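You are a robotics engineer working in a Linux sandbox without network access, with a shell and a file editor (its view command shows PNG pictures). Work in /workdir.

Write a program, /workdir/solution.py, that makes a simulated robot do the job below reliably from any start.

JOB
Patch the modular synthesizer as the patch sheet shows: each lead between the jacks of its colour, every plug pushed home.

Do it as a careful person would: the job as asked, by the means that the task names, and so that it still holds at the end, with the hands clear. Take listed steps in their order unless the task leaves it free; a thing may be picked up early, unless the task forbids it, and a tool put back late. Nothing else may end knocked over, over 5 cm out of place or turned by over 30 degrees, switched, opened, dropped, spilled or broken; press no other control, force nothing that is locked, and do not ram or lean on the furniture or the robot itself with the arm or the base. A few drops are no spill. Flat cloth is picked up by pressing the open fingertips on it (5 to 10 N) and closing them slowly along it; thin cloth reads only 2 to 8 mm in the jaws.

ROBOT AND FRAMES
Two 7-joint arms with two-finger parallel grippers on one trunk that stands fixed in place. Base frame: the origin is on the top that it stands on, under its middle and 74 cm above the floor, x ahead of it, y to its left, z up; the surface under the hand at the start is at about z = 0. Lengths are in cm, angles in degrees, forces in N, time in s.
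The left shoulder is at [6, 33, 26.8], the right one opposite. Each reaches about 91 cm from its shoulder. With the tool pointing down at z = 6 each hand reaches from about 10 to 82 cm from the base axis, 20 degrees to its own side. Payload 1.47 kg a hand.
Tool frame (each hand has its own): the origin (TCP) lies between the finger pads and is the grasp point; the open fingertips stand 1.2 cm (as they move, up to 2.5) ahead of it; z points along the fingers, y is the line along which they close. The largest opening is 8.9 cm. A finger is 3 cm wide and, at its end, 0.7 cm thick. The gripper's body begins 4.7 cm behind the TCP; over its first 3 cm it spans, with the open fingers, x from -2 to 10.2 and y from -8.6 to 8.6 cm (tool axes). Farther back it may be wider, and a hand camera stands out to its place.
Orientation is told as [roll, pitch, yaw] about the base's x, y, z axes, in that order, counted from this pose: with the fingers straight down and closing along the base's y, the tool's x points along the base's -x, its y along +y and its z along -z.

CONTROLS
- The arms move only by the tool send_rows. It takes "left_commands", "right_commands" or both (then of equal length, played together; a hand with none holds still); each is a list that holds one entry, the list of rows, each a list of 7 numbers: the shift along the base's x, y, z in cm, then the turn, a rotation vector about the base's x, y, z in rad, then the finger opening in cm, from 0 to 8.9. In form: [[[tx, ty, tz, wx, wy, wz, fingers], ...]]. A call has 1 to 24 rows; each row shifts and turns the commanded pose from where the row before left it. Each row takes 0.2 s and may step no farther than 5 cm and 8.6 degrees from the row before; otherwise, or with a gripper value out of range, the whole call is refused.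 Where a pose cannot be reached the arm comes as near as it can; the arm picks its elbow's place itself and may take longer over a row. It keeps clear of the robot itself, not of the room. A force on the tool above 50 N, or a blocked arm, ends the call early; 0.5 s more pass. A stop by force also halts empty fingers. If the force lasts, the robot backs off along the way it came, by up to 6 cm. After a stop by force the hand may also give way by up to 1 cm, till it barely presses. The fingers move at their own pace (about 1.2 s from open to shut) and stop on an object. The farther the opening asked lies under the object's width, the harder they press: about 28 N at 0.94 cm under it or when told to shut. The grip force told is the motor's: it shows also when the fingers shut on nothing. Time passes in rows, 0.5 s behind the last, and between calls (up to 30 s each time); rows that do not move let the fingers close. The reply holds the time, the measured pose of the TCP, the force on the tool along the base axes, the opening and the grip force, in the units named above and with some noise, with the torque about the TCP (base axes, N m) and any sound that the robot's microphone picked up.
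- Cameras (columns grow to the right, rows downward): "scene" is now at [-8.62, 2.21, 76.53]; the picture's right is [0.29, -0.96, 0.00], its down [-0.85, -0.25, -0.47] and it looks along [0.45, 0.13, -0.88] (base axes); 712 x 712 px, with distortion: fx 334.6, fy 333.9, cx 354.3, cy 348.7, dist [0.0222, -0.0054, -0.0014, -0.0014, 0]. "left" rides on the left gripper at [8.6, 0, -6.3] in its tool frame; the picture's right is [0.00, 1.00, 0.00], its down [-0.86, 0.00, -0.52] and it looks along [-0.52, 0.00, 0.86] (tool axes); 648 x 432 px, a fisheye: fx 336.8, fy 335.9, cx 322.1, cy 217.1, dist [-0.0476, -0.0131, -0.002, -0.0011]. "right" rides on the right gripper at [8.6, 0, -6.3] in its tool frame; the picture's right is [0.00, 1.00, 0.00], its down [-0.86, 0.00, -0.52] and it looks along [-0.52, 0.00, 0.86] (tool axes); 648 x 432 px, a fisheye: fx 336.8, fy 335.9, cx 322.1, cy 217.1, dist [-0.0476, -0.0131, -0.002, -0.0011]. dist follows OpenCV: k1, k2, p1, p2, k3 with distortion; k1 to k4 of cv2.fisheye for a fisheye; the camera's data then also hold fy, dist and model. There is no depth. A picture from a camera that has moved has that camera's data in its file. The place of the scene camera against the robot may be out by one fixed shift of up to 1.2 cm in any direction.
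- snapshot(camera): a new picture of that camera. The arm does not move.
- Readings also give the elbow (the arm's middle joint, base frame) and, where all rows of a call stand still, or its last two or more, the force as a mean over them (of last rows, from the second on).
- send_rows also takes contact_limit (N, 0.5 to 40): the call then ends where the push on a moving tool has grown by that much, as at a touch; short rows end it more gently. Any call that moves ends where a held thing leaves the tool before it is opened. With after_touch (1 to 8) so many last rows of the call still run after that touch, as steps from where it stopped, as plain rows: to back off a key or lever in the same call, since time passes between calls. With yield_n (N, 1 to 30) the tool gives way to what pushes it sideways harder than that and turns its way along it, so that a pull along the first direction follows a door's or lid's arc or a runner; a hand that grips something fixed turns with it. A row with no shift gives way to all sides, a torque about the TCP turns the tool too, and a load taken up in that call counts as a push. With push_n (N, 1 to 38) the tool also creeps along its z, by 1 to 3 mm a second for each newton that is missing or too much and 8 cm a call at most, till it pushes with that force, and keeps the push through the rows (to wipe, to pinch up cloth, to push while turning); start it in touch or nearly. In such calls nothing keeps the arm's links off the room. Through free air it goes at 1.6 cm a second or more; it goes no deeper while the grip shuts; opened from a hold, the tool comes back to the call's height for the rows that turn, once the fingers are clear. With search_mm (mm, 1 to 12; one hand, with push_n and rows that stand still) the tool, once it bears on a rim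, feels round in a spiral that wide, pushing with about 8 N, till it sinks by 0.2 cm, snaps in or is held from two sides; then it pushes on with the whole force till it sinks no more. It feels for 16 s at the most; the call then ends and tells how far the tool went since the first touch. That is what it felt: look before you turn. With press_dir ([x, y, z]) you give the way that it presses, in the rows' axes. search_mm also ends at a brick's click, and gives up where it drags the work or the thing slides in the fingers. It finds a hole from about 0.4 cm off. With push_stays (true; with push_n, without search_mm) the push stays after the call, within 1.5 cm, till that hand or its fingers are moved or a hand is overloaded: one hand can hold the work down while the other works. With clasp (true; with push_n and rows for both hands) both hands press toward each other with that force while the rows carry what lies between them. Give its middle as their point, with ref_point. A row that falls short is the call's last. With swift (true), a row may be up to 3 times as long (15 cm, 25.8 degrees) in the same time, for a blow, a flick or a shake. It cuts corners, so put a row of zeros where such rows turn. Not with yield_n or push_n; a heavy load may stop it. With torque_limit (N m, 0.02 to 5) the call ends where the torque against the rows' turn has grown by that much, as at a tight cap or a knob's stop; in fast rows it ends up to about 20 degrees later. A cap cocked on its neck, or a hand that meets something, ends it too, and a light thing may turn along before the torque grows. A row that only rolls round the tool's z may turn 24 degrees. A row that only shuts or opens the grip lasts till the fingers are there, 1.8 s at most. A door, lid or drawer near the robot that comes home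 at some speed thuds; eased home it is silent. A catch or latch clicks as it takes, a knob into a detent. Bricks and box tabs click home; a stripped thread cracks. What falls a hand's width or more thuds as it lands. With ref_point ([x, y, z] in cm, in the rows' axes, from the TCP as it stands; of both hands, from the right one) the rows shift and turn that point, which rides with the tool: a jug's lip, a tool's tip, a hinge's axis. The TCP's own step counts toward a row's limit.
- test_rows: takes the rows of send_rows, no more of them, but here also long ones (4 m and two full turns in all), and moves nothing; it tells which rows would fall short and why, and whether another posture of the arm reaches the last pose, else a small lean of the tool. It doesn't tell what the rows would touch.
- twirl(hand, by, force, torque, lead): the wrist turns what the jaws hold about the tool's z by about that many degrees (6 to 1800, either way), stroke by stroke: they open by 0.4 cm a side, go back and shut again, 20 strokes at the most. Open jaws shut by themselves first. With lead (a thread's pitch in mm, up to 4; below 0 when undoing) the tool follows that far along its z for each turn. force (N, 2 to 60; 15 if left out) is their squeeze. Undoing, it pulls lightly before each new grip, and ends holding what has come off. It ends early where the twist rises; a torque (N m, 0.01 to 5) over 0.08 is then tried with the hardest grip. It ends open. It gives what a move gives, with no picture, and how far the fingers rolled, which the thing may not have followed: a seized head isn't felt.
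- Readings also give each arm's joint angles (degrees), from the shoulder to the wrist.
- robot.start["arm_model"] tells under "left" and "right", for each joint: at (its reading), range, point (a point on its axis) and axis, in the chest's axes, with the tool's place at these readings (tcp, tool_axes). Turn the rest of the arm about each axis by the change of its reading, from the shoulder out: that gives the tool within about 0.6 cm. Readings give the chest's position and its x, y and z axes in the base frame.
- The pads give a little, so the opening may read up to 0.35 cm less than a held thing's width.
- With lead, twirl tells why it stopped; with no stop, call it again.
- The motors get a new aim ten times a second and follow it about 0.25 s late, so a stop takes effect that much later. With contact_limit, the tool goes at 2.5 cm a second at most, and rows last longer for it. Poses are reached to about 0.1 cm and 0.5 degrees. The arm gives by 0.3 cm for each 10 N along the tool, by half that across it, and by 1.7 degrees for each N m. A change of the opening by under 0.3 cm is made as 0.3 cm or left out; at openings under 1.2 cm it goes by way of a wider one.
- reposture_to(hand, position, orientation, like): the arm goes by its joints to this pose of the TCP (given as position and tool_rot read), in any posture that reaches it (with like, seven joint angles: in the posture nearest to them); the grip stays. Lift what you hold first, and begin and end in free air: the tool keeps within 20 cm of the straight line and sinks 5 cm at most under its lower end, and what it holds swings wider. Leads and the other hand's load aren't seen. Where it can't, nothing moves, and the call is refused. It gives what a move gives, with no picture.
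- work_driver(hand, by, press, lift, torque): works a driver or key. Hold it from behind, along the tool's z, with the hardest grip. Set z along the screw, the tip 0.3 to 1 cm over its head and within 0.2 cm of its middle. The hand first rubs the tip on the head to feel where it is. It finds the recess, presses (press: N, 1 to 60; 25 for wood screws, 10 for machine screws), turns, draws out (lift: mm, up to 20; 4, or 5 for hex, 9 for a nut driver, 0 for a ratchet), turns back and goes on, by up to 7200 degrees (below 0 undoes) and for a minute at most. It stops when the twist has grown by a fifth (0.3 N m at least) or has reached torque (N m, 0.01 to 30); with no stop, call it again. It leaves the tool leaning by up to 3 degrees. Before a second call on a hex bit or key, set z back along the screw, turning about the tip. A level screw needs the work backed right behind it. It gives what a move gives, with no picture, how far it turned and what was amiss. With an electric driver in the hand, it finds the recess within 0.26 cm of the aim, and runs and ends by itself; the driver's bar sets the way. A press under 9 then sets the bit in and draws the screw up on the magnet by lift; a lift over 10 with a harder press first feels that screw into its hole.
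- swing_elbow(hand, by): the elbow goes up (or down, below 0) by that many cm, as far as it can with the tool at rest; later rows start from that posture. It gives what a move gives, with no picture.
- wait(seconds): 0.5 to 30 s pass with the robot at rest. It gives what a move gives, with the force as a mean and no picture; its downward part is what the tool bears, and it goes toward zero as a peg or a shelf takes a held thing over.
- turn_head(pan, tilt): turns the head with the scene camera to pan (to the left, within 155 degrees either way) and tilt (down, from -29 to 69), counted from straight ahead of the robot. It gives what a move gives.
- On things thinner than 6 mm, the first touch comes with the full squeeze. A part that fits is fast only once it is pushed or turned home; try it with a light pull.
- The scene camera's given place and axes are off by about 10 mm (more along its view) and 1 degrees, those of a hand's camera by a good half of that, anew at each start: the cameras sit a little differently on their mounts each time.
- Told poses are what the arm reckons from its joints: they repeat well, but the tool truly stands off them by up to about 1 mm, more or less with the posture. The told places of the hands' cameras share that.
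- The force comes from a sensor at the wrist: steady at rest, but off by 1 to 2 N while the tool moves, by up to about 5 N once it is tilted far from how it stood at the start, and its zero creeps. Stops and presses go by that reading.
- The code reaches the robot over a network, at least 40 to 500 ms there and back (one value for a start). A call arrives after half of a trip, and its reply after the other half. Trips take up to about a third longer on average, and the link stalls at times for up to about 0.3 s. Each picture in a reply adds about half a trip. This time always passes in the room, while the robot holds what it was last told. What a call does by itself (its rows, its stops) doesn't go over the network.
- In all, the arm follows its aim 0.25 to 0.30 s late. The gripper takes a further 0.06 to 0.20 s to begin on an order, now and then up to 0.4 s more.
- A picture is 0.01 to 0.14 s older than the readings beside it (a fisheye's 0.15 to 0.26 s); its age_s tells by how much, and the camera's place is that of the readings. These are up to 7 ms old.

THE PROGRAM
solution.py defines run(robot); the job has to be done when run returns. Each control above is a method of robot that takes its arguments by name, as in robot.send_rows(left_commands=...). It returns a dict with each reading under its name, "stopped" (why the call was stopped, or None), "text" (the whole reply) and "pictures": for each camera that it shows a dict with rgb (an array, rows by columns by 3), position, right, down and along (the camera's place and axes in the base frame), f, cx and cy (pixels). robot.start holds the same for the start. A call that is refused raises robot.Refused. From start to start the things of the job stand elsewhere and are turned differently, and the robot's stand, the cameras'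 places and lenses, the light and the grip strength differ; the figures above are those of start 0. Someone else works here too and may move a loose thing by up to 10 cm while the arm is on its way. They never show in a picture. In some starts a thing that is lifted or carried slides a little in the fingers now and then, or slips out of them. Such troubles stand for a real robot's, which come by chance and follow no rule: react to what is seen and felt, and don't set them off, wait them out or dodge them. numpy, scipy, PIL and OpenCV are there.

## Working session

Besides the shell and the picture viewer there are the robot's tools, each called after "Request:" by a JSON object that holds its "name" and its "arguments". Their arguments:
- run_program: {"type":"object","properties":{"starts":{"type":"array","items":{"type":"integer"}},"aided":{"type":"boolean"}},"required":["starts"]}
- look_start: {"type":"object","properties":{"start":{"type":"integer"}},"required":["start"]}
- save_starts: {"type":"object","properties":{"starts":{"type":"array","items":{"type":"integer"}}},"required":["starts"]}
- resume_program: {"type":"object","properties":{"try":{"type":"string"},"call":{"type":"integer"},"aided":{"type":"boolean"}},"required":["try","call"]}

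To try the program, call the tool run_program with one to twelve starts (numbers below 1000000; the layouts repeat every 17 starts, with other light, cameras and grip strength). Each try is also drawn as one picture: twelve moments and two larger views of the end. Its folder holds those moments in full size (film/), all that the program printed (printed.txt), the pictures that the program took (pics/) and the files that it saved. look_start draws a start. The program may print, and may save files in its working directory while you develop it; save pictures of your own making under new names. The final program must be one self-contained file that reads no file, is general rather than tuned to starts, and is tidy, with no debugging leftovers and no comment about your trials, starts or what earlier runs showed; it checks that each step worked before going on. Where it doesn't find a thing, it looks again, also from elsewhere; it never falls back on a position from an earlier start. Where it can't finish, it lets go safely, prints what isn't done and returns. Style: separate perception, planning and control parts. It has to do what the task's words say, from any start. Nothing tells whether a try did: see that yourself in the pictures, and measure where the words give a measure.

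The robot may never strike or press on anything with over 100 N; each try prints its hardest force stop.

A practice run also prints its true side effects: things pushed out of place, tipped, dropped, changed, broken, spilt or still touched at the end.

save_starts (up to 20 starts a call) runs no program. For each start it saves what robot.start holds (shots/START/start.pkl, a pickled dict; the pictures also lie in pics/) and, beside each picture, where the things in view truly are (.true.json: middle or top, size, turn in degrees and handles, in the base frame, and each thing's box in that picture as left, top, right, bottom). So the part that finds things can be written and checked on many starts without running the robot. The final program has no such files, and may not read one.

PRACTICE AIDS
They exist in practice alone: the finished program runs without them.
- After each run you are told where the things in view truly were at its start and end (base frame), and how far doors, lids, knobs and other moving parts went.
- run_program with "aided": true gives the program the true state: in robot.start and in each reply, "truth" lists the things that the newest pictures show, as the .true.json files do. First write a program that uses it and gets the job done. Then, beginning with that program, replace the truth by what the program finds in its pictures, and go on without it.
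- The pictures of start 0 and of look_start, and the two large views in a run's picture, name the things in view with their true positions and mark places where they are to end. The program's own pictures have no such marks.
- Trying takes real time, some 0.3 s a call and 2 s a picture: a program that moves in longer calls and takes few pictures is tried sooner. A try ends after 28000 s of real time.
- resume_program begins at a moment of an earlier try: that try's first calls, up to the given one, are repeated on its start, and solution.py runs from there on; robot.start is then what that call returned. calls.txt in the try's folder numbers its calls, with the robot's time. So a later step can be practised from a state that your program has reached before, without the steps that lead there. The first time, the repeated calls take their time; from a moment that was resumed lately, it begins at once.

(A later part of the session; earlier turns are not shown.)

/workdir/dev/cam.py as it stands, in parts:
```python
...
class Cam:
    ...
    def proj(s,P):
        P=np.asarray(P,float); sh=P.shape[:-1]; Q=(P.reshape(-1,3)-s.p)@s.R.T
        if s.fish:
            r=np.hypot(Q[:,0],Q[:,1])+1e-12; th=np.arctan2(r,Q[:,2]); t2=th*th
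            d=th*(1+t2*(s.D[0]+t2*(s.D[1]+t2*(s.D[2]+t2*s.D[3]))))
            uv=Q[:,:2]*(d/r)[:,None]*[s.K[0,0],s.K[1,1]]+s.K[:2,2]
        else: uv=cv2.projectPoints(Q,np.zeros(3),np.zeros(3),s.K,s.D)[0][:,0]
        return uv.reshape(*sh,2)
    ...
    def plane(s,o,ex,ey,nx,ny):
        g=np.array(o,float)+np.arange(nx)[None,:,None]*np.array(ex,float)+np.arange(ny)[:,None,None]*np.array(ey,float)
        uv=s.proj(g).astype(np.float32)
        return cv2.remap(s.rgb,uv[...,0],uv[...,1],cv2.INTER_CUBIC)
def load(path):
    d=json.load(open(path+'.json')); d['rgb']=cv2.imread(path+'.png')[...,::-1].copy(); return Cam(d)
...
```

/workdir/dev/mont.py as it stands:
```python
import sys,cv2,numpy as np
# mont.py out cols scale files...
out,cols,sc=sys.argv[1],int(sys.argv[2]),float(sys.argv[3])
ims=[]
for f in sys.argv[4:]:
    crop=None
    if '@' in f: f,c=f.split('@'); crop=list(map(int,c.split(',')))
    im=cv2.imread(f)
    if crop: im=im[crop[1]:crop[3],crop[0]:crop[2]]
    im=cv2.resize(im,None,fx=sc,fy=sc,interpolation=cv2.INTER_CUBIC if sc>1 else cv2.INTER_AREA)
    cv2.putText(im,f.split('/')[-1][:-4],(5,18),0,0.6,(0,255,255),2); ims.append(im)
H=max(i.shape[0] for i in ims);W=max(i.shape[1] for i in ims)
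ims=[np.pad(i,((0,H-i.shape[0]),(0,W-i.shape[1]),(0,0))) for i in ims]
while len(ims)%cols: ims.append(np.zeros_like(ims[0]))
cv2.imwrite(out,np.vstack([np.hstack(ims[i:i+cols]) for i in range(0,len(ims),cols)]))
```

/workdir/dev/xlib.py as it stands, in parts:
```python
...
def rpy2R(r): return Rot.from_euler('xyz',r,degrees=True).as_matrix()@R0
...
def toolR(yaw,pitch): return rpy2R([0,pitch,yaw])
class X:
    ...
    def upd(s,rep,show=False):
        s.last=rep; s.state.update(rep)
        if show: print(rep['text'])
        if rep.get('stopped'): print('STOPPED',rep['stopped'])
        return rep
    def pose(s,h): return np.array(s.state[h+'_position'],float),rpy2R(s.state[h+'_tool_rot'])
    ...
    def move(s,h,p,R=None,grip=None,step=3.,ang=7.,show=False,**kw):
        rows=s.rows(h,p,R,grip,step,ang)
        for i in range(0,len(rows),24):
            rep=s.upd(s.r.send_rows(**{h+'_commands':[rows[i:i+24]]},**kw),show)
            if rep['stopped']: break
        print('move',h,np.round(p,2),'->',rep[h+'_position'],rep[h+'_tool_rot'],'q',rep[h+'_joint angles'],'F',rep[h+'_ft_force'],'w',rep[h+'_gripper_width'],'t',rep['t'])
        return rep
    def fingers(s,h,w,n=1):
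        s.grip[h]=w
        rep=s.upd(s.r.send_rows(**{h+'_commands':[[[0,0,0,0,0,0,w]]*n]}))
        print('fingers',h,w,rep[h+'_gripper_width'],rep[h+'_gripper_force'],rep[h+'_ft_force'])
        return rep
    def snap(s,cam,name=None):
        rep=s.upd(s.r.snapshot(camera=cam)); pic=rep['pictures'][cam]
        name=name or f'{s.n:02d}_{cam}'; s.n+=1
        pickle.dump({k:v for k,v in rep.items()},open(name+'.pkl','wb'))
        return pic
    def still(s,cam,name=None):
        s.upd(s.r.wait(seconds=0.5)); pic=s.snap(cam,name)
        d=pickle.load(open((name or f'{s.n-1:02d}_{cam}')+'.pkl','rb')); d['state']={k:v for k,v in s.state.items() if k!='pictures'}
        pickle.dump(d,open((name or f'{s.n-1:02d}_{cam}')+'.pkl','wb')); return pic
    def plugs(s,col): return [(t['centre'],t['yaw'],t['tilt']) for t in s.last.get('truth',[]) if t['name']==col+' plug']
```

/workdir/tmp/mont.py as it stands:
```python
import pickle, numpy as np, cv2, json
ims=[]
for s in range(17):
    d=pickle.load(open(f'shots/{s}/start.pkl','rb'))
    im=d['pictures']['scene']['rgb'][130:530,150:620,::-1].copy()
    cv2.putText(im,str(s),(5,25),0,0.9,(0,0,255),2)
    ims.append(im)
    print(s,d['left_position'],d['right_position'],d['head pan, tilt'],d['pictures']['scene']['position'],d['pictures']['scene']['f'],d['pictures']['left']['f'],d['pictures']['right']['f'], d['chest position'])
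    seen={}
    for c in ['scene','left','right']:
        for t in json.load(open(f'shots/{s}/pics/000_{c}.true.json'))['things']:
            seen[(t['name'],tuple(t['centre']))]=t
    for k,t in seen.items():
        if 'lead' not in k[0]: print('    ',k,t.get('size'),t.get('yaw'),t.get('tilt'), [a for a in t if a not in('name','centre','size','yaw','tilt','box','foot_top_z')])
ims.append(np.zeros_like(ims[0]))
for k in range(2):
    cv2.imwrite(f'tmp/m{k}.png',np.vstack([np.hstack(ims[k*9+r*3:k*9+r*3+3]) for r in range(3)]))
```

Request:
{"name": "run_program", "arguments": {"starts": [3], "aided": true}}

```text
start 3: the program ran to its end; ended at 74 s after 55 calls; force stops 0; side effects: synth blue lead b is still touched; picture: runs/005_start3/film.png
truly, at the start (base frame, cm): red patch lead middle [37.7, 60.9, 0.8]; red plug middle [27.8, 62.5, 1.1], turned -87.0 degrees; red plug middle [28.0, 58.5, 1.1], turned -87.0 degrees; yellow patch lead middle [38.0, 52.9, 0.8]; yellow plug middle [28.2, 54.5, 1.1], turned -87.0 degrees; yellow plug middle [28.4, 50.5, 1.1], turned -87.0 degrees; green patch lead middle [35.4, 1.5, 0.8]; green plug middle [25.7, 3.5, 1.1], turned -90.0 degrees; green plug middle [25.6, -0.5, 1.1], turned -90.0 degrees; blue patch lead middle [35.4, -6.5, 0.8]; blue plug middle [25.6, -4.5, 1.1], turned -90.0 degrees; blue plug middle [25.6, -8.5, 1.1], turned -90.0 degrees; purple patch lead middle [35.4, -14.5, 0.8]; purple plug middle [25.6, -12.5, 1.1], turned -90.0 degrees; purple plug middle [25.6, -16.5, 1.1], turned -90.0 degrees; modular synthesizer middle [30.8, 26.9, 3.3], turned -93.0 degrees
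truly, at the end (base frame, cm): red patch lead middle [37.7, 60.9, 0.8]; red plug middle [27.8, 62.5, 1.1], turned -87.0 degrees; red plug middle [28.0, 58.5, 1.1], turned -87.0 degrees; yellow patch lead middle [38.0, 52.9, 0.8]; yellow plug middle [28.2, 54.5, 1.1], turned -87.0 degrees; yellow plug middle [28.4, 50.5, 1.1], turned -87.0 degrees; green patch lead middle [35.4, 1.5, 0.8]; green plug middle [25.7, 3.5, 1.1], turned -90.0 degrees; green plug middle [25.6, -0.5, 1.1], turned -90.0 degrees; blue patch lead middle [22.6, 9.0, 10.5]; blue plug middle [24.1, -1.2, 1.7], turned 70.0 degrees; blue plug middle [28.8, 12.9, 12.1], turned 92.0 degrees; purple patch lead middle [35.4, -14.5, 0.8]; purple plug middle [25.6, -12.5, 1.1], turned -90.0 degrees; purple plug middle [25.6, -16.5, 1.1], turned -90.0 degrees; modular synthesizer middle [30.8, 26.9, 3.3], turned -93.0 degrees
 -0.4] w 2.54 t 46.1
t: 49.9
left_position: [32.01, 54.98, 29.98]
left_tool_rot: [0.1, 0.2, -0.1]
left_ft_force: [-0.1, -0.1, 0.0]
left_moment: [0.01, -0.01, 0.0]
left_gripper_width: 8.89
left_gripper_force: 0.1
left_joint angles: [52.3, -70.9, -50.4, 125.3, -49.8, 107.8, -169.2]
left_elbow: [-7.1, 56.51, 39.61]
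right_position: [27.51, -8.52, 3.05]
right_tool_rot: [-0.3, 59.8, 0.0]
right_ft_force: [0.0, -0.2, 0.1]
right_moment: [0.05, 0.05, 0.1]
right_gripper_width: 2.54
right_gripper_force: 0.0
right_joint angles: [53.9, 39.3, -26.0, 112.9, 36.4, 93.9, -175.3]
right_elbow: [20.9, -16.39, 46.48]
right joints allow a turn about the tool's z of: [360.0, 0.0]
chest position: [-0.01, 0.01, 26.79]
chest axes: [[1.0, 0.0, 0.0], [0.0, 1.0, 0.0], [0.0, 0.0, 1.0]]
head pan, tilt: [20.3, 57.7]
stopped in row 8 (right hand): the force on the tool changed by as much as was asked; the commanded pose now lies on the row's line, as far along as the tool got
STOPPED stopped in row 8 (right hand): the force on the tool changed by as much as was asked; the commanded pose now lies on the row's line, as far along as the tool got
move right [27.53 -8.5   2.4 ] -> [27.51, -8.52, 3.05] [-0.3, 59.8, 0.0] q [53.9, 39.3, -26.0, 112.9, 36.4, 93.9, -175.3] F [0.0, -0.2, 0.1] w 2.54 t 49.9
corner z 0.5509618943233412
[([25.6, -4.5, 1.0], -90.0, 90), ([25.6, -8.5, 1.0], -90.0, 90)]
move right [27.51 -8.52  3.2 ] -> [27.51, -8.56, 3.17] [-0.3, 59.8, -0.1] q [53.9, 39.1, -26.0, 113.0, 36.3, 94.0, -175.3] F [0.1, 0.3, -0.5] w 2.54 t 52.4
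fingers right 0 1.13 26.3 [0.2, 0.2, -0.8]
[([25.6, -4.5, 1.1], -90.0, 90), ([25.7, -8.6, 1.1], -90.0, 90)]
move right [27.51 -8.52  9.05] -> [27.49, -8.51, 9.09] [-0.7, 60.1, -0.5] q [53.9, 30.8, -26.7, 114.0, 33.2, 99.0, -170.7] F [0.2, 0.1, -0.7] w 1.13 t 56.6
[([25.6, -4.3, 1.1], -90.0, 90), ([25.7, -8.5, 7.0], -90.0, 90)]
move right [27 -3 16] -> [27.0, -3.03, 16.03] [0.7, -30.0, -0.5] q [62.7, -21.6, 3.7, 155.5, -41.7, 40.7, -82.3] F [0.5, 0.0, -0.3] w 1.13 t 61.5
[([27.0, -2.7, 1.7], -146.0, 66), ([29.1, -3.0, 14.2], -91.0, 1)]
move right [28  3 16] -> [28.1, 2.94, 16.05] [-0.2, -29.8, -89.9] q [58.2, 16.9, 7.7, 106.5, -13.7, 84.7, -19.2] F [0.1, -0.1, -0.4] w 1.13 t 66.8
[([26.5, -3.1, 1.9], -178.0, 59), ([28.1, 0.8, 14.2], 180.0, 1)]
move right [31.  12.9 14. ] -> [31.0, 12.97, 13.94] [-0.2, -30.2, -178.6] q [53.6, 30.1, -2.6, 91.6, 24.5, 79.9, 40.7] F [0.0, 0.1, -0.6] w 1.13 t 72.0
[([24.3, -1.3, 1.8], 113.0, 61), ([28.8, 12.9, 12.1], 92.0, 0)]
```

```bash
cd /workdir; d=$(ls -d runs/*|tail -1); cut -c1-200 $d/printed.txt | grep -v "^left\|^chest\|^head"; ls $d/pics/*.png | xargs -n1 basename | tr '\n' ' '
```

```text
move left [32 55 30] -> [31.96, 55.03, 29.98] [-0.1, 0.1, -0.1] q [52.3, -71.1, -50.4, 125.2, -49.9, 107.9, -169.2] F [-0.3, 0.0, 0.1] w 8.89 t 2.5
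move right [30 24 26] -> [29.97, 24.02, 26.0] [-0.1, 19.6, 0.0] q [52.5, 42.0, 15.3, 53.2, 7.4, 94.4, -115.3] F [0.6, -0.3, -0.5] w 8.89 t 5.3
move right [31 22 14] -> [31.01, 22.02, 14.06] [0.5, 29.7, 0.2] q [46.9, 45.8, 15.0, 67.9, 14.8, 83.2, -125.0] F [0.5, -0.1, -0.5] w 8.89 t 8.6
move right [33 14 14] -> [33.03, 13.97, 14.11] [0.0, 0.2, -45.1] q [58.4, 18.8, 1.8, 107.7, -0.4, 53.5, -74.6] F [0.1, 0.1, -0.3] w 8.89 t 12.5
move right [30 18 14] -> [30.07, 17.93, 13.97] [-0.1, 0.0, -90.2] q [68.8, 22.9, -4.7, 101.8, 2.3, 55.5, -26.7] F [0.6, -0.4, -0.2] w 8.89 t 16.2
move right [30 18 14] -> [29.97, 18.01, 13.96] [0.1, -20.0, -135.4] q [68.2, 39.7, -8.8, 73.8, 10.9, 86.4, 13.3] F [0.1, -0.2, -0.6] w 8.89 t 20.1
move right [28 18 14] -> [28.06, 17.97, 13.95] [-0.2, -30.1, -179.8] q [66.1, 34.8, -12.9, 85.2, 31.7, 81.5, 43.6] F [0.0, 0.3, -0.5] w 8.89 t 23.9
move right [28 14 12] -> [28.0, 14.0, 11.97] [-0.1, -0.2, 180.0] q [83.2, 17.5, -19.6, 114.5, 8.0, 49.1, 59.2] F [0.2, 0.0, -0.2] w 8.89 t 27.2
move right [28 22 14] -> [27.97, 22.03, 14.01] [0.1, 0.3, 135.0] q [87.3, 30.3, -23.4, 93.2, 13.2, 59.5, 105.1] F [0.4, -0.1, -0.4] w 8.89 t 30.9
move right [28 10 25] -> [28.02, 9.86, 25.04] [0.2, -0.1, -110.1] q [76.4, 1.6, -13.7, 111.3, 0.2, 67.1, -7.2] F [0.7, -0.1, -0.4] w 8.89 t 36.6
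move right [28.  -8.5 15. ] -> [27.97, -8.55, 14.96] [0.1, 0.1, -0.2] q [80.2, -25.0, -31.9, 151.4, -16.5, 51.3, -118.6] F [0.1, 0.1, -0.3] w 8.89 t 40.6
move right [27.53 -8.5  11.  ] -> [27.54, -8.37, 11.04] [0.5, 60.3, 0.6] q [68.3, 34.1, -43.7, 112.7, 38.0, 106.1, -175.8] F [-0.2, 0.5, -0.2] w 2.54 t 43.2
move right [27.53 -8.5   4.  ] -> [27.51, -8.54, 3.98] [-0.3, 60.0, -0.1] q [55.6, 38.7, -28.1, 112.9, 36.7, 95.5, -175.5] F [0.1, 0.2, -0.4] w 2.54 t 46.1
t: 49.9
right_position: [27.51, -8.52, 3.05]
right_tool_rot: [-0.3, 59.8, 0.0]
right_ft_force: [0.0, -0.2, 0.1]
right_moment: [0.05, 0.05, 0.1]
right_gripper_width: 2.54
right_gripper_force: 0.0
right_joint angles: [53.9, 39.3, -26.0, 112.9, 36.4, 93.9, -175.3]
right_elbow: [20.9, -16.39, 46.48]
right joints allow a turn about the tool's z of: [360.0, 0.0]
stopped in row 8 (right hand): the force on the tool changed by as much as was asked; the commanded pose now lies on the row's line, as far along as the tool got
STOPPED stopped in row 8 (right hand): the force on the tool changed by as much as was asked; the commanded pose now lies on the row's line, as far along as the tool got
move right [27.53 -8.5   2.4 ] -> [27.51, -8.52, 3.05] [-0.3, 59.8, 0.0] q [53.9, 39.3, -26.0, 112.9, 36.4, 93.9, -175.3] F [0.0, -0.2, 0.1] w 2.54 t 49.9
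corner z 0.5509618943233412
[([25.6, -4.5, 1.0], -90.0, 90), ([25.6, -8.5, 1.0], -90.0, 90)]
move right [27.51 -8.52  3.2 ] -> [27.51, -8.56, 3.17] [-0.3, 59.8, -0.1] q [53.9, 39.1, -26.0, 113.0, 36.3, 94.0, -175.3] F [0.1, 0.3, -0.5] w 2.54 t 52.4
fingers right 0 1.13 26.3 [0.2, 0.2, -0.8]
[([25.6, -4.5, 1.1], -90.0, 90), ([25.7, -8.6, 1.1], -90.0, 90)]
move right [27.51 -8.52  9.05] -> [27.49, -8.51, 9.09] [-0.7, 60.1, -0.5] q [53.9, 30.8, -26.7, 114.0, 33.2, 99.0, -170.7] F [0.2, 0.1, -0.7] w 1.13 t 56.6
[([25.6, -4.3, 1.1], -90.0, 90), ([25.7, -8.5, 7.0], -90.0, 90)]
move right [27 -3 16] -> [27.0, -3.03, 16.03] [0.7, -30.0, -0.5] q [62.7, -21.6, 3.7, 155.5, -41.7, 40.7, -82.3] F [0.5, 0.0, -0.3] w 1.13 t 61.5
[([27.0, -2.7, 1.7], -146.0, 66), ([29.1, -3.0, 14.2], -91.0, 1)]
move right [28  3 16] -> [28.1, 2.94, 16.05] [-0.2, -29.8, -89.9] q [58.2, 16.9, 7.7, 106.5, -13.7, 84.7, -19.2] F [0.1, -0.1, -0.4] w 1.13 t 66.8
[([26.5, -3.1, 1.9], -178.0, 59), ([28.1, 0.8, 14.2], 180.0, 1)]
move right [31.  12.9 14. ] -> [31.0, 12.97, 13.94] [-0.2, -30.2, -178.6] q [53.6, 30.1, -2.6, 91.6, 24.5, 79.9, 40.7] F [0.0, 0.1, -0.6] w 1.13 t 72.0
[([24.3, -1.3, 1.8], 113.0, 61), ([28.8, 12.9, 12.1], 92.0, 0)]
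000_left.png 000_right.png 000_scene.png 005_right.png 008_right.png 012_right.png 015_right.png 019_right.png 023_right.png 026_right.png 030_right.png 037_right.png 040_right.png 044_right.png 049_right.png 052_right.png 056_right.png 057_scene.png 060_right.png 061_scene.png 064_right.png 065_scene.png 
```

```bash
cd /workdir; P=runs/005_start3/pics; python3 dev/mont.py tmp/a.png 3 0.8 $P/044_right.png $P/049_right.png $P/052_right.png $P/056_right.png $P/060_right.png $P/064_right.png;  python3 dev/mont.py tmp/b.png 3 2 $P/057_scene.png@290,270,530,480 $P/061_scene.png@290,270,530,480 $P/065_scene.png@290,270,530,480
```

```text
(no output)
```

View /workdir/tmp/a.png

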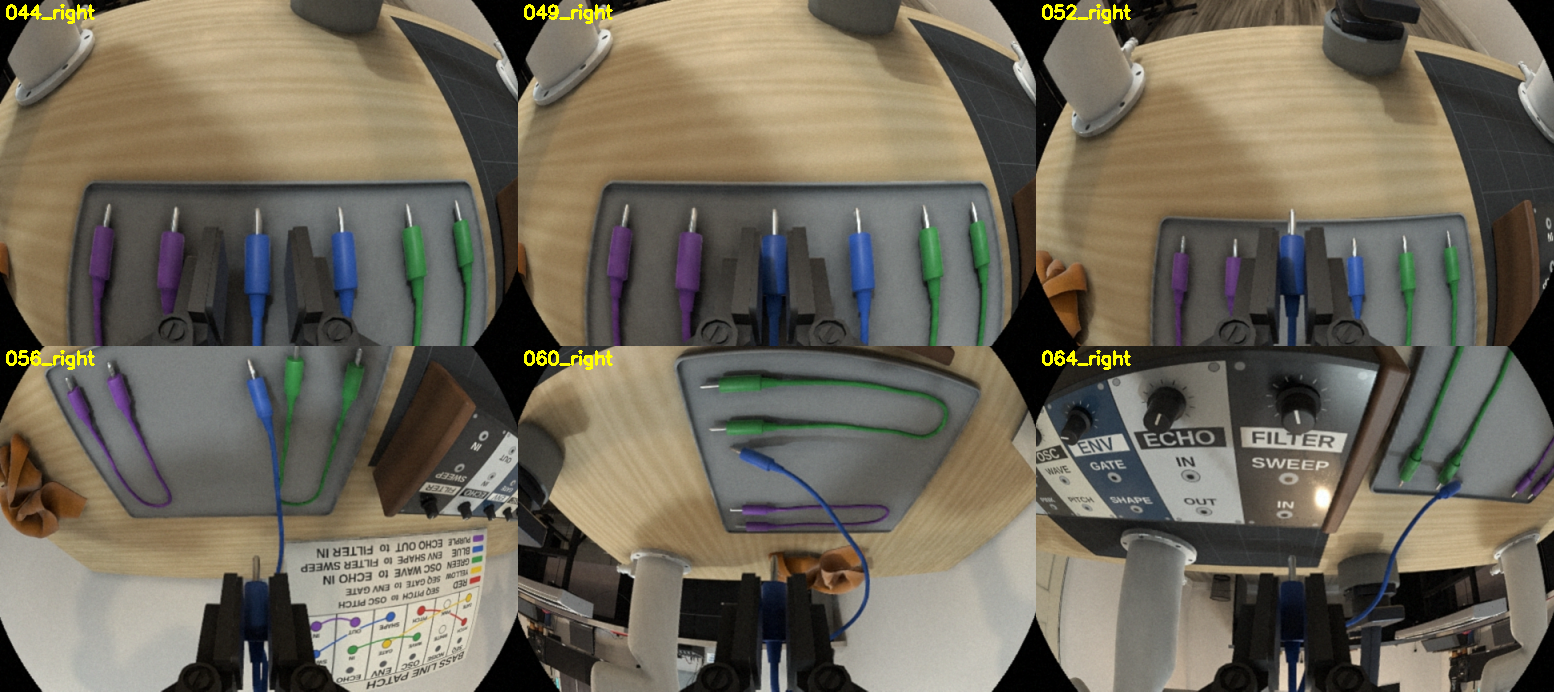

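View /workdir/tmp/b.png

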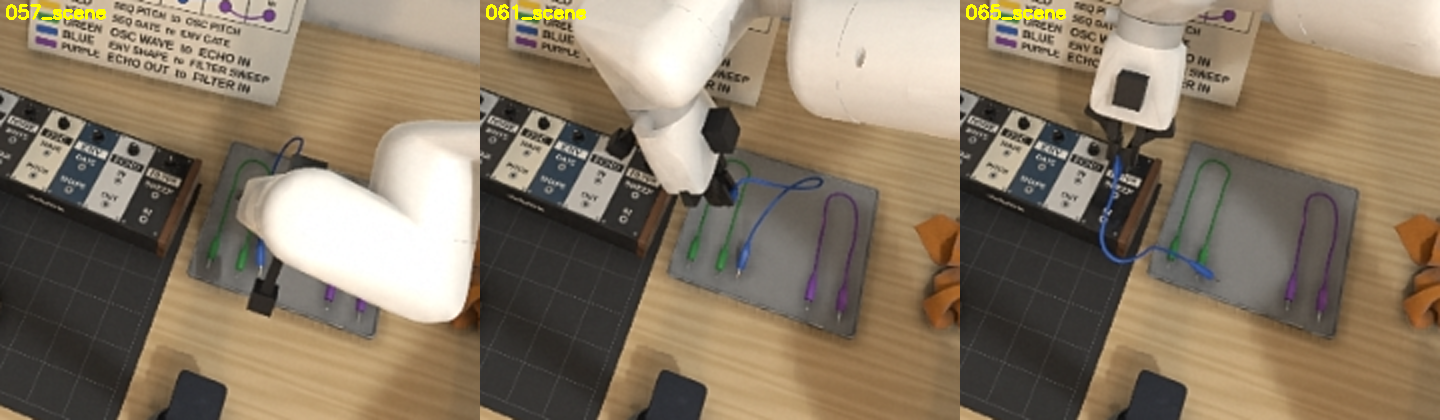

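```bash
cd /workdir; cat > tmp/t5.py <<'E'
import sys,glob; sys.path.insert(0,'dev')
from cam import *; from xlib import *
from scipy.optimize import least_squares
np.set_printoptions(precision=3,suppress=True,linewidth=150)
D=[pickle.load(open(f,'rb')) for f in sorted(glob.glob('runs/005_start3/0[0-7]_right.pkl'))]
Rz=lambda a:Rot.from_euler('z',a,degrees=True).as_matrix()
def jacks(c,yaw,px,py,ox):
    return np.array([c+Rz(yaw)@[ox+r*px,(2.5-k)*py,0] for k in range(6) for r in range(2)])
J0=jacks(np.array([30.8,26.9,6.6]),-3,4.0,5.6,-4.6)
obs=[];ims=[]
S=30
for i,d in enumerate(D):
    c=Cam(d['pictures']['right']); p=np.array(d['state']['right_position']);R=rpy2R(d['state']['right_tool_rot'])
    print((c.p-p)@R, (c.R@R).ravel())
    row=[]
    for j,J in enumerate(J0):
        im=c.plane(J-[1.5,1.5,0],[1/S,0,0],[0,1/S,0],91,91); g=im.astype(np.float32).mean(2); g=np.log(g+10)
        yy,xx=np.mgrid[-20:21,-20:21]/S; r=np.hypot(xx,yy)
        resp=None
        for a in range(8):
            sec=(np.cos(np.arctan2(yy,xx)-a*np.pi/4)>0.8)&(r>0.3)&(r<0.45); ce=r<0.14
            k=(sec/sec.sum()-ce/ce.sum()).astype(np.float32); v=cv2.filter2D(g,-1,k); resp=v if resp is None else np.minimum(resp,v)
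        y,x=np.unravel_index(resp[12:-12,12:-12].argmax(),(67,67));y+=12;x+=12
        w=g[y-8:y+9,x-8:x+9]; w=np.clip((w.min()+np.median(w))/2-w,0,None)*(r[12:29,12:29]<0.27)
        ok=resp[y,x]>0.5
        if ok:
            X=J-[1.5,1.5,0]+np.array([x+(w*np.arange(-8,9)).sum()/w.sum(),y+(w.sum(1)*np.arange(-8,9)).sum()/w.sum(),0])/S
            obs.append((i,j,c.proj(X))); cv2.circle(im,(x,y),1,(255,0,0),-1)
        row.append(im)
    ims.append(np.hstack(row))
cv2.imwrite('tmp/a.png',np.vstack(ims)[...,::-1])
def cams(v):
    out=[]
    for d in D:
        c=Cam(d['pictures']['right']); c.p=c.p+c.R.T@v[:3]; c.R=Rot.from_rotvec(v[3:6]).as_matrix()@c.R; c.K[0,0]*=1+v[13]; c.K[1,1]*=1+v[13]; out.append(c)
    return out
def res(v):
    cs=cams(v); J=jacks(v[6:9],v[9],v[10],v[11],v[12])
    return np.r_[np.concatenate([cs[i].proj(J[j])-uv for i,j,uv in obs]),(v[12]+4.6)*100,v[13]*F]
for F in (1e5,1):
    r=least_squares(res,np.r_[np.zeros(6),30.8,26.9,6.6,-3,4,5.6,-4.6,0],loss='soft_l1',f_scale=0.5)
    print(r.x,np.degrees(r.x[3:6]),len(obs),np.median(np.abs(r.fun)))
    e=r.fun[:-2].reshape(-1,2)
    for i in range(8): m=[k for k,o in enumerate(obs) if o[0]==i]; print(i,len(m),np.median(e[m],0),e[m].std(0))
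    print(jacks(r.x[6:9],*r.x[9:13])[[10,11,6]])
E
python3 tmp/t5.py
```

```text
[ 8.641 -0.102 -6.357] [-0.     1.    -0.    -0.855 -0.    -0.519 -0.519  0.     0.855]
[ 8.635 -0.058 -6.3  ] [ 0.     1.    -0.    -0.855  0.    -0.519 -0.519  0.     0.855]
[ 8.592 -0.071 -6.34 ] [ 0.     1.    -0.001 -0.855 -0.    -0.518 -0.518  0.001  0.855]
[ 8.54  -0.011 -6.32 ] [ 0.001  1.    -0.001 -0.856  0.    -0.518 -0.518  0.001  0.856]
[ 8.539  0.021 -6.332] [ 0.     1.    -0.001 -0.857 -0.    -0.516 -0.516  0.001  0.857]
[ 8.565  0.073 -6.285] [ 0.001  1.     0.    -0.857  0.001 -0.516 -0.516  0.     0.857]
[ 8.618  0.109 -6.36 ] [ 0.     1.    -0.    -0.857  0.    -0.515 -0.515  0.     0.857]
[ 8.656  0.076 -6.34 ] [-0.     1.     0.002 -0.857  0.001 -0.515 -0.515 -0.001  0.857]
[ 0.095 -0.436  1.029  0.004 -0.    -0.003 30.603 26.877  5.299 -3.524  3.997  5.554 -4.6    0.   ] [ 0.201 -0.019 -0.193] 68 0.153126998835603
0 12 [ 0.307 -0.07 ] [0.135 0.074]
1 12 [-0.245 -0.076] [0.114 0.124]
2 5 [0.236 0.256] [0.215 0.082]
3 5 [-0.216  0.07 ] [0.118 0.117]
4 7 [ 0.39  -0.162] [0.158 0.159]
5 9 [-0.507 -0.069] [0.33  0.213]
6 9 [-0.031  0.166] [0.062 0.166]
7 9 [ 0.149 -0.087] [0.229 0.127]
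[[25.158 13.3    5.299]
 [29.148 13.055  5.299]
 [25.841 24.388  5.299]]
[ 0.095 -0.436  1.028  0.004 -0.    -0.003 30.603 26.877  5.299 -3.524  3.997  5.554 -4.6    0.   ] [ 0.201 -0.019 -0.193] 68 0.15302191540878596
0 12 [ 0.306 -0.07 ] [0.135 0.074]
1 12 [-0.244 -0.076] [0.114 0.124]
2 5 [0.236 0.256] [0.216 0.082]
3 5 [-0.217  0.069] [0.117 0.117]
4 7 [ 0.39  -0.162] [0.158 0.159]
5 9 [-0.509 -0.069] [0.329 0.213]
6 9 [-0.031  0.166] [0.061 0.166]
7 9 [ 0.149 -0.087] [0.229 0.127]
[[25.158 13.3    5.299]
 [29.148 13.055  5.299]
 [25.841 24.388  5.299]]
```

View /workdir/tmp/a.png

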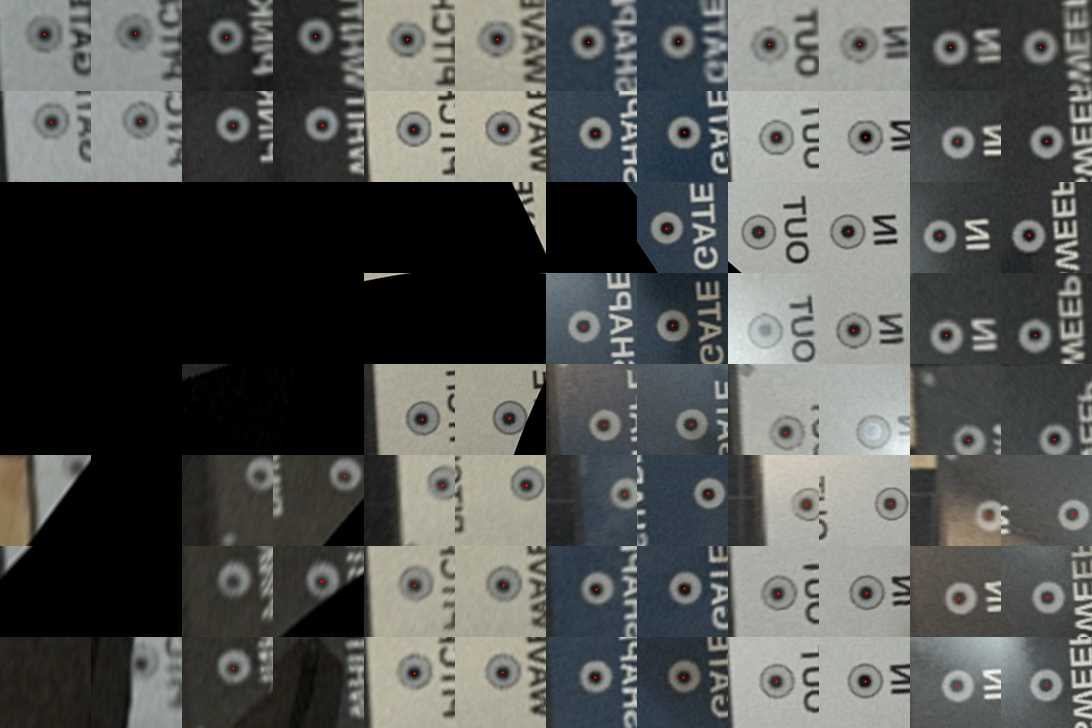

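```bash
cd /workdir; cat >> dev/xlib.py <<'E'
    def brief(s,h,tag=''):
        r=s.last; extra=[l for l in r['text'].split('\n') if not l.startswith(('left_','right_','chest','head','t:','left j','right j'))]
        print(tag,r['t'],r[h+'_position'],r[h+'_tool_rot'],'F',r[h+'_ft_force'],'M',r[h+'_moment'],'w',r[h+'_gripper_width'],extra)
    def rel(s,h,d,n=1,still=0,**kw):
        rows=[[*map(float,np.array(d)/n),0,0,0,s.grip[h]]]*n+[[0,0,0,0,0,0,s.grip[h]]]*still
        s.last=s.r.send_rows(**{h+'_commands':[rows]},**kw); s.state.update(s.last); s.brief(h,'rel %s'%np.round(d,2)); return s.last
E
cat > dev/e4.py <<'E'
def run(robot):
    x=X(robot); h='right'; x.grip[h]=0
    print(robot.start.keys())
    x.upd(robot.wait(seconds=0.5))
    x.rel(h,[0.35,0.15,-3.6],3); x.still(h); print(x.plugs('blue'))
    for i in range(12):
        r=x.rel(h,[0,0,-0.2],1,still=2)
        if r['right_ft_force'][2]>28: break
    x.still(h); print(x.plugs('blue'))
    x.fingers(h,2.2); x.still(h); print(x.plugs('blue'))
    p,R=x.pose(h)
    x.move(h,p-R[:,2]*6,R); x.still(h); print(x.plugs('blue'))
    x.move(h,p-R[:,2]*6+[0,-5,10],toolR(-179,0)); x.still(h); print(x.plugs('blue'))
    x.move(h,[30,-20,30],toolR(-179,0)); x.snap('scene'); print(x.plugs('blue'),[t for t in x.last['truth'] if t['name']=='blue patch lead'])
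E
cat dev/xlib.py dev/e4.py > solution.py
```

```text
(no output)
```

Request:
{"name": "resume_program", "arguments": {"try": "runs/005_start3", "call": 55, "aided": true}}

```text
start 3: the program ran to its end; ended at 109 s after 29 calls; force stops 0; side effects: none; picture: runs/006_start3/film.png
truly, at the start (base frame, cm): red patch lead middle [37.7, 60.9, 0.8]; red plug middle [27.8, 62.5, 1.1], turned -87.0 degrees; red plug middle [28.0, 58.5, 1.1], turned -87.0 degrees; yellow patch lead middle [38.0, 52.9, 0.8]; yellow plug middle [28.2, 54.5, 1.1], turned -87.0 degrees; yellow plug middle [28.4, 50.5, 1.1], turned -87.0 degrees; green patch lead middle [35.4, 1.5, 0.8]; green plug middle [25.7, 3.5, 1.1], turned -90.0 degrees; green plug middle [25.6, -0.5, 1.1], turned -90.0 degrees; blue patch lead middle [35.4, -6.5, 0.8]; blue plug middle [25.6, -4.5, 1.1], turned -90.0 degrees; blue plug middle [25.6, -8.5, 1.1], turned -90.0 degrees; purple patch lead middle [35.4, -14.5, 0.8]; purple plug middle [25.6, -12.5, 1.1], turned -90.0 degrees; purple plug middle [25.6, -16.5, 1.1], turned -90.0 degrees; modular synthesizer middle [30.8, 26.9, 3.3], turned -93.0 degrees
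truly, at the end (base frame, cm): red patch lead middle [37.7, 60.9, 0.8]; red plug middle [27.8, 62.5, 1.1], turned -87.0 degrees; red plug middle [28.0, 58.5, 1.1], turned -87.0 degrees; yellow patch lead middle [38.0, 52.9, 0.8]; yellow plug middle [28.2, 54.5, 1.1], turned -87.0 degrees; yellow plug middle [28.4, 50.5, 1.1], turned -87.0 degrees; green patch lead middle [35.4, 1.5, 0.8]; green plug middle [25.7, 3.5, 1.1], turned -90.0 degrees; green plug middle [25.6, -0.5, 1.1], turned -90.0 degrees; blue patch lead middle [23.5, 11.1, 4.1]; blue plug middle [22.7, -1.5, 1.1], turned 9.0 degrees; blue plug middle [29.1, 13.1, 6.8], turned 92.0 degrees; purple patch lead middle [35.4, -14.5, 0.8]; purple plug middle [25.6, -12.5, 1.1], turned -90.0 degrees; purple plug middle [25.6, -16.5, 1.1], turned -90.0 degrees; narrow lead tray middle [35.4, 56.8, 0.5], turned -87.0 degrees
[0.02, -0.01, 0.06] w 1.13 []
[([22.7, -1.4, 1.1], 11.0, 90), ([29.2, 13.1, 8.5], 91.0, 1)]
rel [ 0.   0.  -0.2] 79.5 [31.21, 13.1, 10.12] [-0.3, -29.8, -178.9] F [0.1, 0.0, -0.5] M [0.02, 0.02, 0.05] w 1.13 []
rel [ 0.   0.  -0.2] 80.8 [31.22, 13.09, 9.91] [-0.3, -29.8, -178.9] F [0.2, 0.5, -0.5] M [-0.04, 0.03, 0.09] w 1.13 []
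rel [ 0.   0.  -0.2] 82.2 [31.22, 13.11, 9.71] [-0.3, -29.8, -178.9] F [0.1, 0.2, -0.7] M [-0.01, 0.04, 0.07] w 1.13 []
rel [ 0.   0.  -0.2] 83.5 [31.24, 13.1, 9.47] [-0.3, -29.8, -178.9] F [0.0, 0.3, -0.4] M [-0.02, 0.01, 0.08] w 1.13 []
rel [ 0.   0.  -0.2] 84.9 [31.2, 13.13, 9.32] [-0.4, -29.9, -178.8] F [-0.7, 0.9, 1.1] M [0.03, 0.06, 0.05] w 1.13 []
rel [ 0.   0.  -0.2] 86.2 [31.2, 13.14, 9.25] [-0.3, -30.0, -178.8] F [-0.7, 0.3, 2.9] M [0.01, 0.12, 0.06] w 1.13 []
rel [ 0.   0.  -0.2] 87.6 [31.25, 13.15, 9.15] [-0.3, -30.1, -178.8] F [-1.0, -0.6, 5.3] M [-0.02, 0.16, 0.08] w 1.13 []
rel [ 0.   0.  -0.2] 89.0 [31.23, 13.17, 8.87] [-0.3, -30.0, -178.8] F [-0.9, -0.2, 3.2] M [0.0, 0.13, 0.06] w 1.13 []
rel [ 0.   0.  -0.2] 90.3 [31.24, 13.13, 8.78] [-0.5, -30.1, -178.7] F [-1.8, 0.2, 6.0] M [-0.01, 0.2, 0.07] w 1.13 []
rel [ 0.   0.  -0.2] 91.7 [31.24, 13.18, 8.72] [-0.3, -30.3, -178.7] F [-1.9, -2.1, 8.9] M [-0.08, 0.28, 0.1] w 1.13 []
rel [ 0.   0.  -0.2] 93.0 [31.27, 13.18, 8.67] [-0.5, -30.3, -178.6] F [-2.4, -1.6, 10.8] M [-0.06, 0.34, 0.09] w 1.13 []
rel [ 0.   0.  -0.2] 94.4 [31.31, 13.2, 8.61] [-0.2, -30.5, -178.6] F [-1.3, -0.9, 12.5] M [-0.09, 0.38, 0.11] w 1.13 []
[([22.7, -1.5, 1.1], 9.0, 90), ([29.2, 13.1, 6.8], 92.0, 1)]
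fingers right 2.2 2.18 0.1 [0.3, 0.2, -0.2]
[([22.7, -1.5, 1.1], 9.0, 90), ([29.1, 13.1, 6.8], 92.0, 1)]
move right [34.37 13.23 13.77] -> [34.35, 13.15, 13.0] [0.0, -29.9, -178.8] q [52.4, 35.2, -4.4, 84.8, 24.2, 82.4, 39.2] F [-0.3, 0.0, -0.5] w 2.18 t 100.4
[([22.7, -1.5, 1.1], 9.0, 90), ([29.1, 13.1, 6.8], 92.0, 1)]
move right [34.37  8.23 23.77] -> [34.33, 8.15, 23.76] [-0.2, 0.0, -178.9] q [62.6, 5.2, -7.5, 109.2, 0.9, 65.4, 53.7] F [0.0, 0.0, -0.5] w 2.18 t 103.7
[([22.7, -1.5, 1.1], 9.0, 90), ([29.1, 13.1, 6.8], 92.0, 1)]
move right [ 30 -20  30] -> [29.92, -20.05, 30.0] [0.0, -0.1, -178.9] q [52.6, -43.6, -17.0, 139.7, -11.6, 82.9, 40.5] F [0.3, 0.0, -0.3] w 2.18 t 108.2
[([22.7, -1.5, 1.1], 9.0, 90), ([29.1, 13.1, 6.8], 92.0, 1)] [{'name': 'blue patch lead', 'centre': [23.5, 11.1, 4.1], 'corners': [[22.3, 0.9, 1.1], [29.2, 13.1, 9.6], [22.0, 15.7, 3.1], [22.3, 0.9, 1.1]], 'top_z': 11.2}]
```

```bash
cd /workdir; d=$(ls -d runs/*|tail -1); cut -c1-250 $d/printed.txt | head -30; ls $d/pics/*.png | xargs -n1 basename | tr '\n' ' '
```

```text
dict_keys(['stopped', 'text', 't', 'left_position', 'left_tool_rot', 'left_ft_force', 'left_moment', 'left_gripper_width', 'left_gripper_force', 'left_joint angles', 'left_elbow', 'right_position', 'right_tool_rot', 'right_ft_force', 'right_moment', 
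rel [ 0.35  0.15 -3.6 ] 76.6 [31.25, 13.14, 10.31] [-0.3, -29.9, -178.8] F [-0.2, 0.0, -0.6] M [0.02, -0.01, 0.06] w 1.13 []
[([22.7, -1.4, 1.1], 11.0, 90), ([29.2, 13.1, 8.5], 91.0, 1)]
rel [ 0.   0.  -0.2] 79.5 [31.21, 13.1, 10.12] [-0.3, -29.8, -178.9] F [0.1, 0.0, -0.5] M [0.02, 0.02, 0.05] w 1.13 []
rel [ 0.   0.  -0.2] 80.8 [31.22, 13.09, 9.91] [-0.3, -29.8, -178.9] F [0.2, 0.5, -0.5] M [-0.04, 0.03, 0.09] w 1.13 []
rel [ 0.   0.  -0.2] 82.2 [31.22, 13.11, 9.71] [-0.3, -29.8, -178.9] F [0.1, 0.2, -0.7] M [-0.01, 0.04, 0.07] w 1.13 []
rel [ 0.   0.  -0.2] 83.5 [31.24, 13.1, 9.47] [-0.3, -29.8, -178.9] F [0.0, 0.3, -0.4] M [-0.02, 0.01, 0.08] w 1.13 []
rel [ 0.   0.  -0.2] 84.9 [31.2, 13.13, 9.32] [-0.4, -29.9, -178.8] F [-0.7, 0.9, 1.1] M [0.03, 0.06, 0.05] w 1.13 []
rel [ 0.   0.  -0.2] 86.2 [31.2, 13.14, 9.25] [-0.3, -30.0, -178.8] F [-0.7, 0.3, 2.9] M [0.01, 0.12, 0.06] w 1.13 []
rel [ 0.   0.  -0.2] 87.6 [31.25, 13.15, 9.15] [-0.3, -30.1, -178.8] F [-1.0, -0.6, 5.3] M [-0.02, 0.16, 0.08] w 1.13 []
rel [ 0.   0.  -0.2] 89.0 [31.23, 13.17, 8.87] [-0.3, -30.0, -178.8] F [-0.9, -0.2, 3.2] M [0.0, 0.13, 0.06] w 1.13 []
rel [ 0.   0.  -0.2] 90.3 [31.24, 13.13, 8.78] [-0.5, -30.1, -178.7] F [-1.8, 0.2, 6.0] M [-0.01, 0.2, 0.07] w 1.13 []
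rel [ 0.   0.  -0.2] 91.7 [31.24, 13.18, 8.72] [-0.3, -30.3, -178.7] F [-1.9, -2.1, 8.9] M [-0.08, 0.28, 0.1] w 1.13 []
rel [ 0.   0.  -0.2] 93.0 [31.27, 13.18, 8.67] [-0.5, -30.3, -178.6] F [-2.4, -1.6, 10.8] M [-0.06, 0.34, 0.09] w 1.13 []
rel [ 0.   0.  -0.2] 94.4 [31.31, 13.2, 8.61] [-0.2, -30.5, -178.6] F [-1.3, -0.9, 12.5] M [-0.09, 0.38, 0.11] w 1.13 []
[([22.7, -1.5, 1.1], 9.0, 90), ([29.2, 13.1, 6.8], 92.0, 1)]
fingers right 2.2 2.18 0.1 [0.3, 0.2, -0.2]
[([22.7, -1.5, 1.1], 9.0, 90), ([29.1, 13.1, 6.8], 92.0, 1)]
move right [34.37 13.23 13.77] -> [34.35, 13.15, 13.0] [0.0, -29.9, -178.8] q [52.4, 35.2, -4.4, 84.8, 24.2, 82.4, 39.2] F [-0.3, 0.0, -0.5] w 2.18 t 100.4
[([22.7, -1.5, 1.1], 9.0, 90), ([29.1, 13.1, 6.8], 92.0, 1)]
move right [34.37  8.23 23.77] -> [34.33, 8.15, 23.76] [-0.2, 0.0, -178.9] q [62.6, 5.2, -7.5, 109.2, 0.9, 65.4, 53.7] F [0.0, 0.0, -0.5] w 2.18 t 103.7
[([22.7, -1.5, 1.1], 9.0, 90), ([29.1, 13.1, 6.8], 92.0, 1)]
move right [ 30 -20  30] -> [29.92, -20.05, 30.0] [0.0, -0.1, -178.9] q [52.6, -43.6, -17.0, 139.7, -11.6, 82.9, 40.5] F [0.3, 0.0, -0.3] w 2.18 t 108.2
[([22.7, -1.5, 1.1], 9.0, 90), ([29.1, 13.1, 6.8], 92.0, 1)] [{'name': 'blue patch lead', 'centre': [23.5, 11.1, 4.1], 'corners': [[22.3, 0.9, 1.1], [29.2, 13.1, 9.6], [22.0, 15.7, 3.1], [22.3, 0.9, 1.1]], 'top_z': 11.2}]
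068_scene.png 072_right.png 090_right.png 093_right.png 097_right.png 100_right.png 103_scene.png 
```

```bash
cd /workdir; P=runs/006_start3/pics; python3 dev/mont.py tmp/a.png 3 0.8 $P/072_right.png $P/090_right.png $P/093_right.png $P/097_right.png $P/100_right.png $P/103_scene.png@200,200,600,520; python3 dev/mont.py tmp/b.png 3 3 $P/072_right.png@240,210,400,370 $P/090_right.png@240,210,400,370 $P/093_right.png@240,210,400,370
```

```text
(no output)
```

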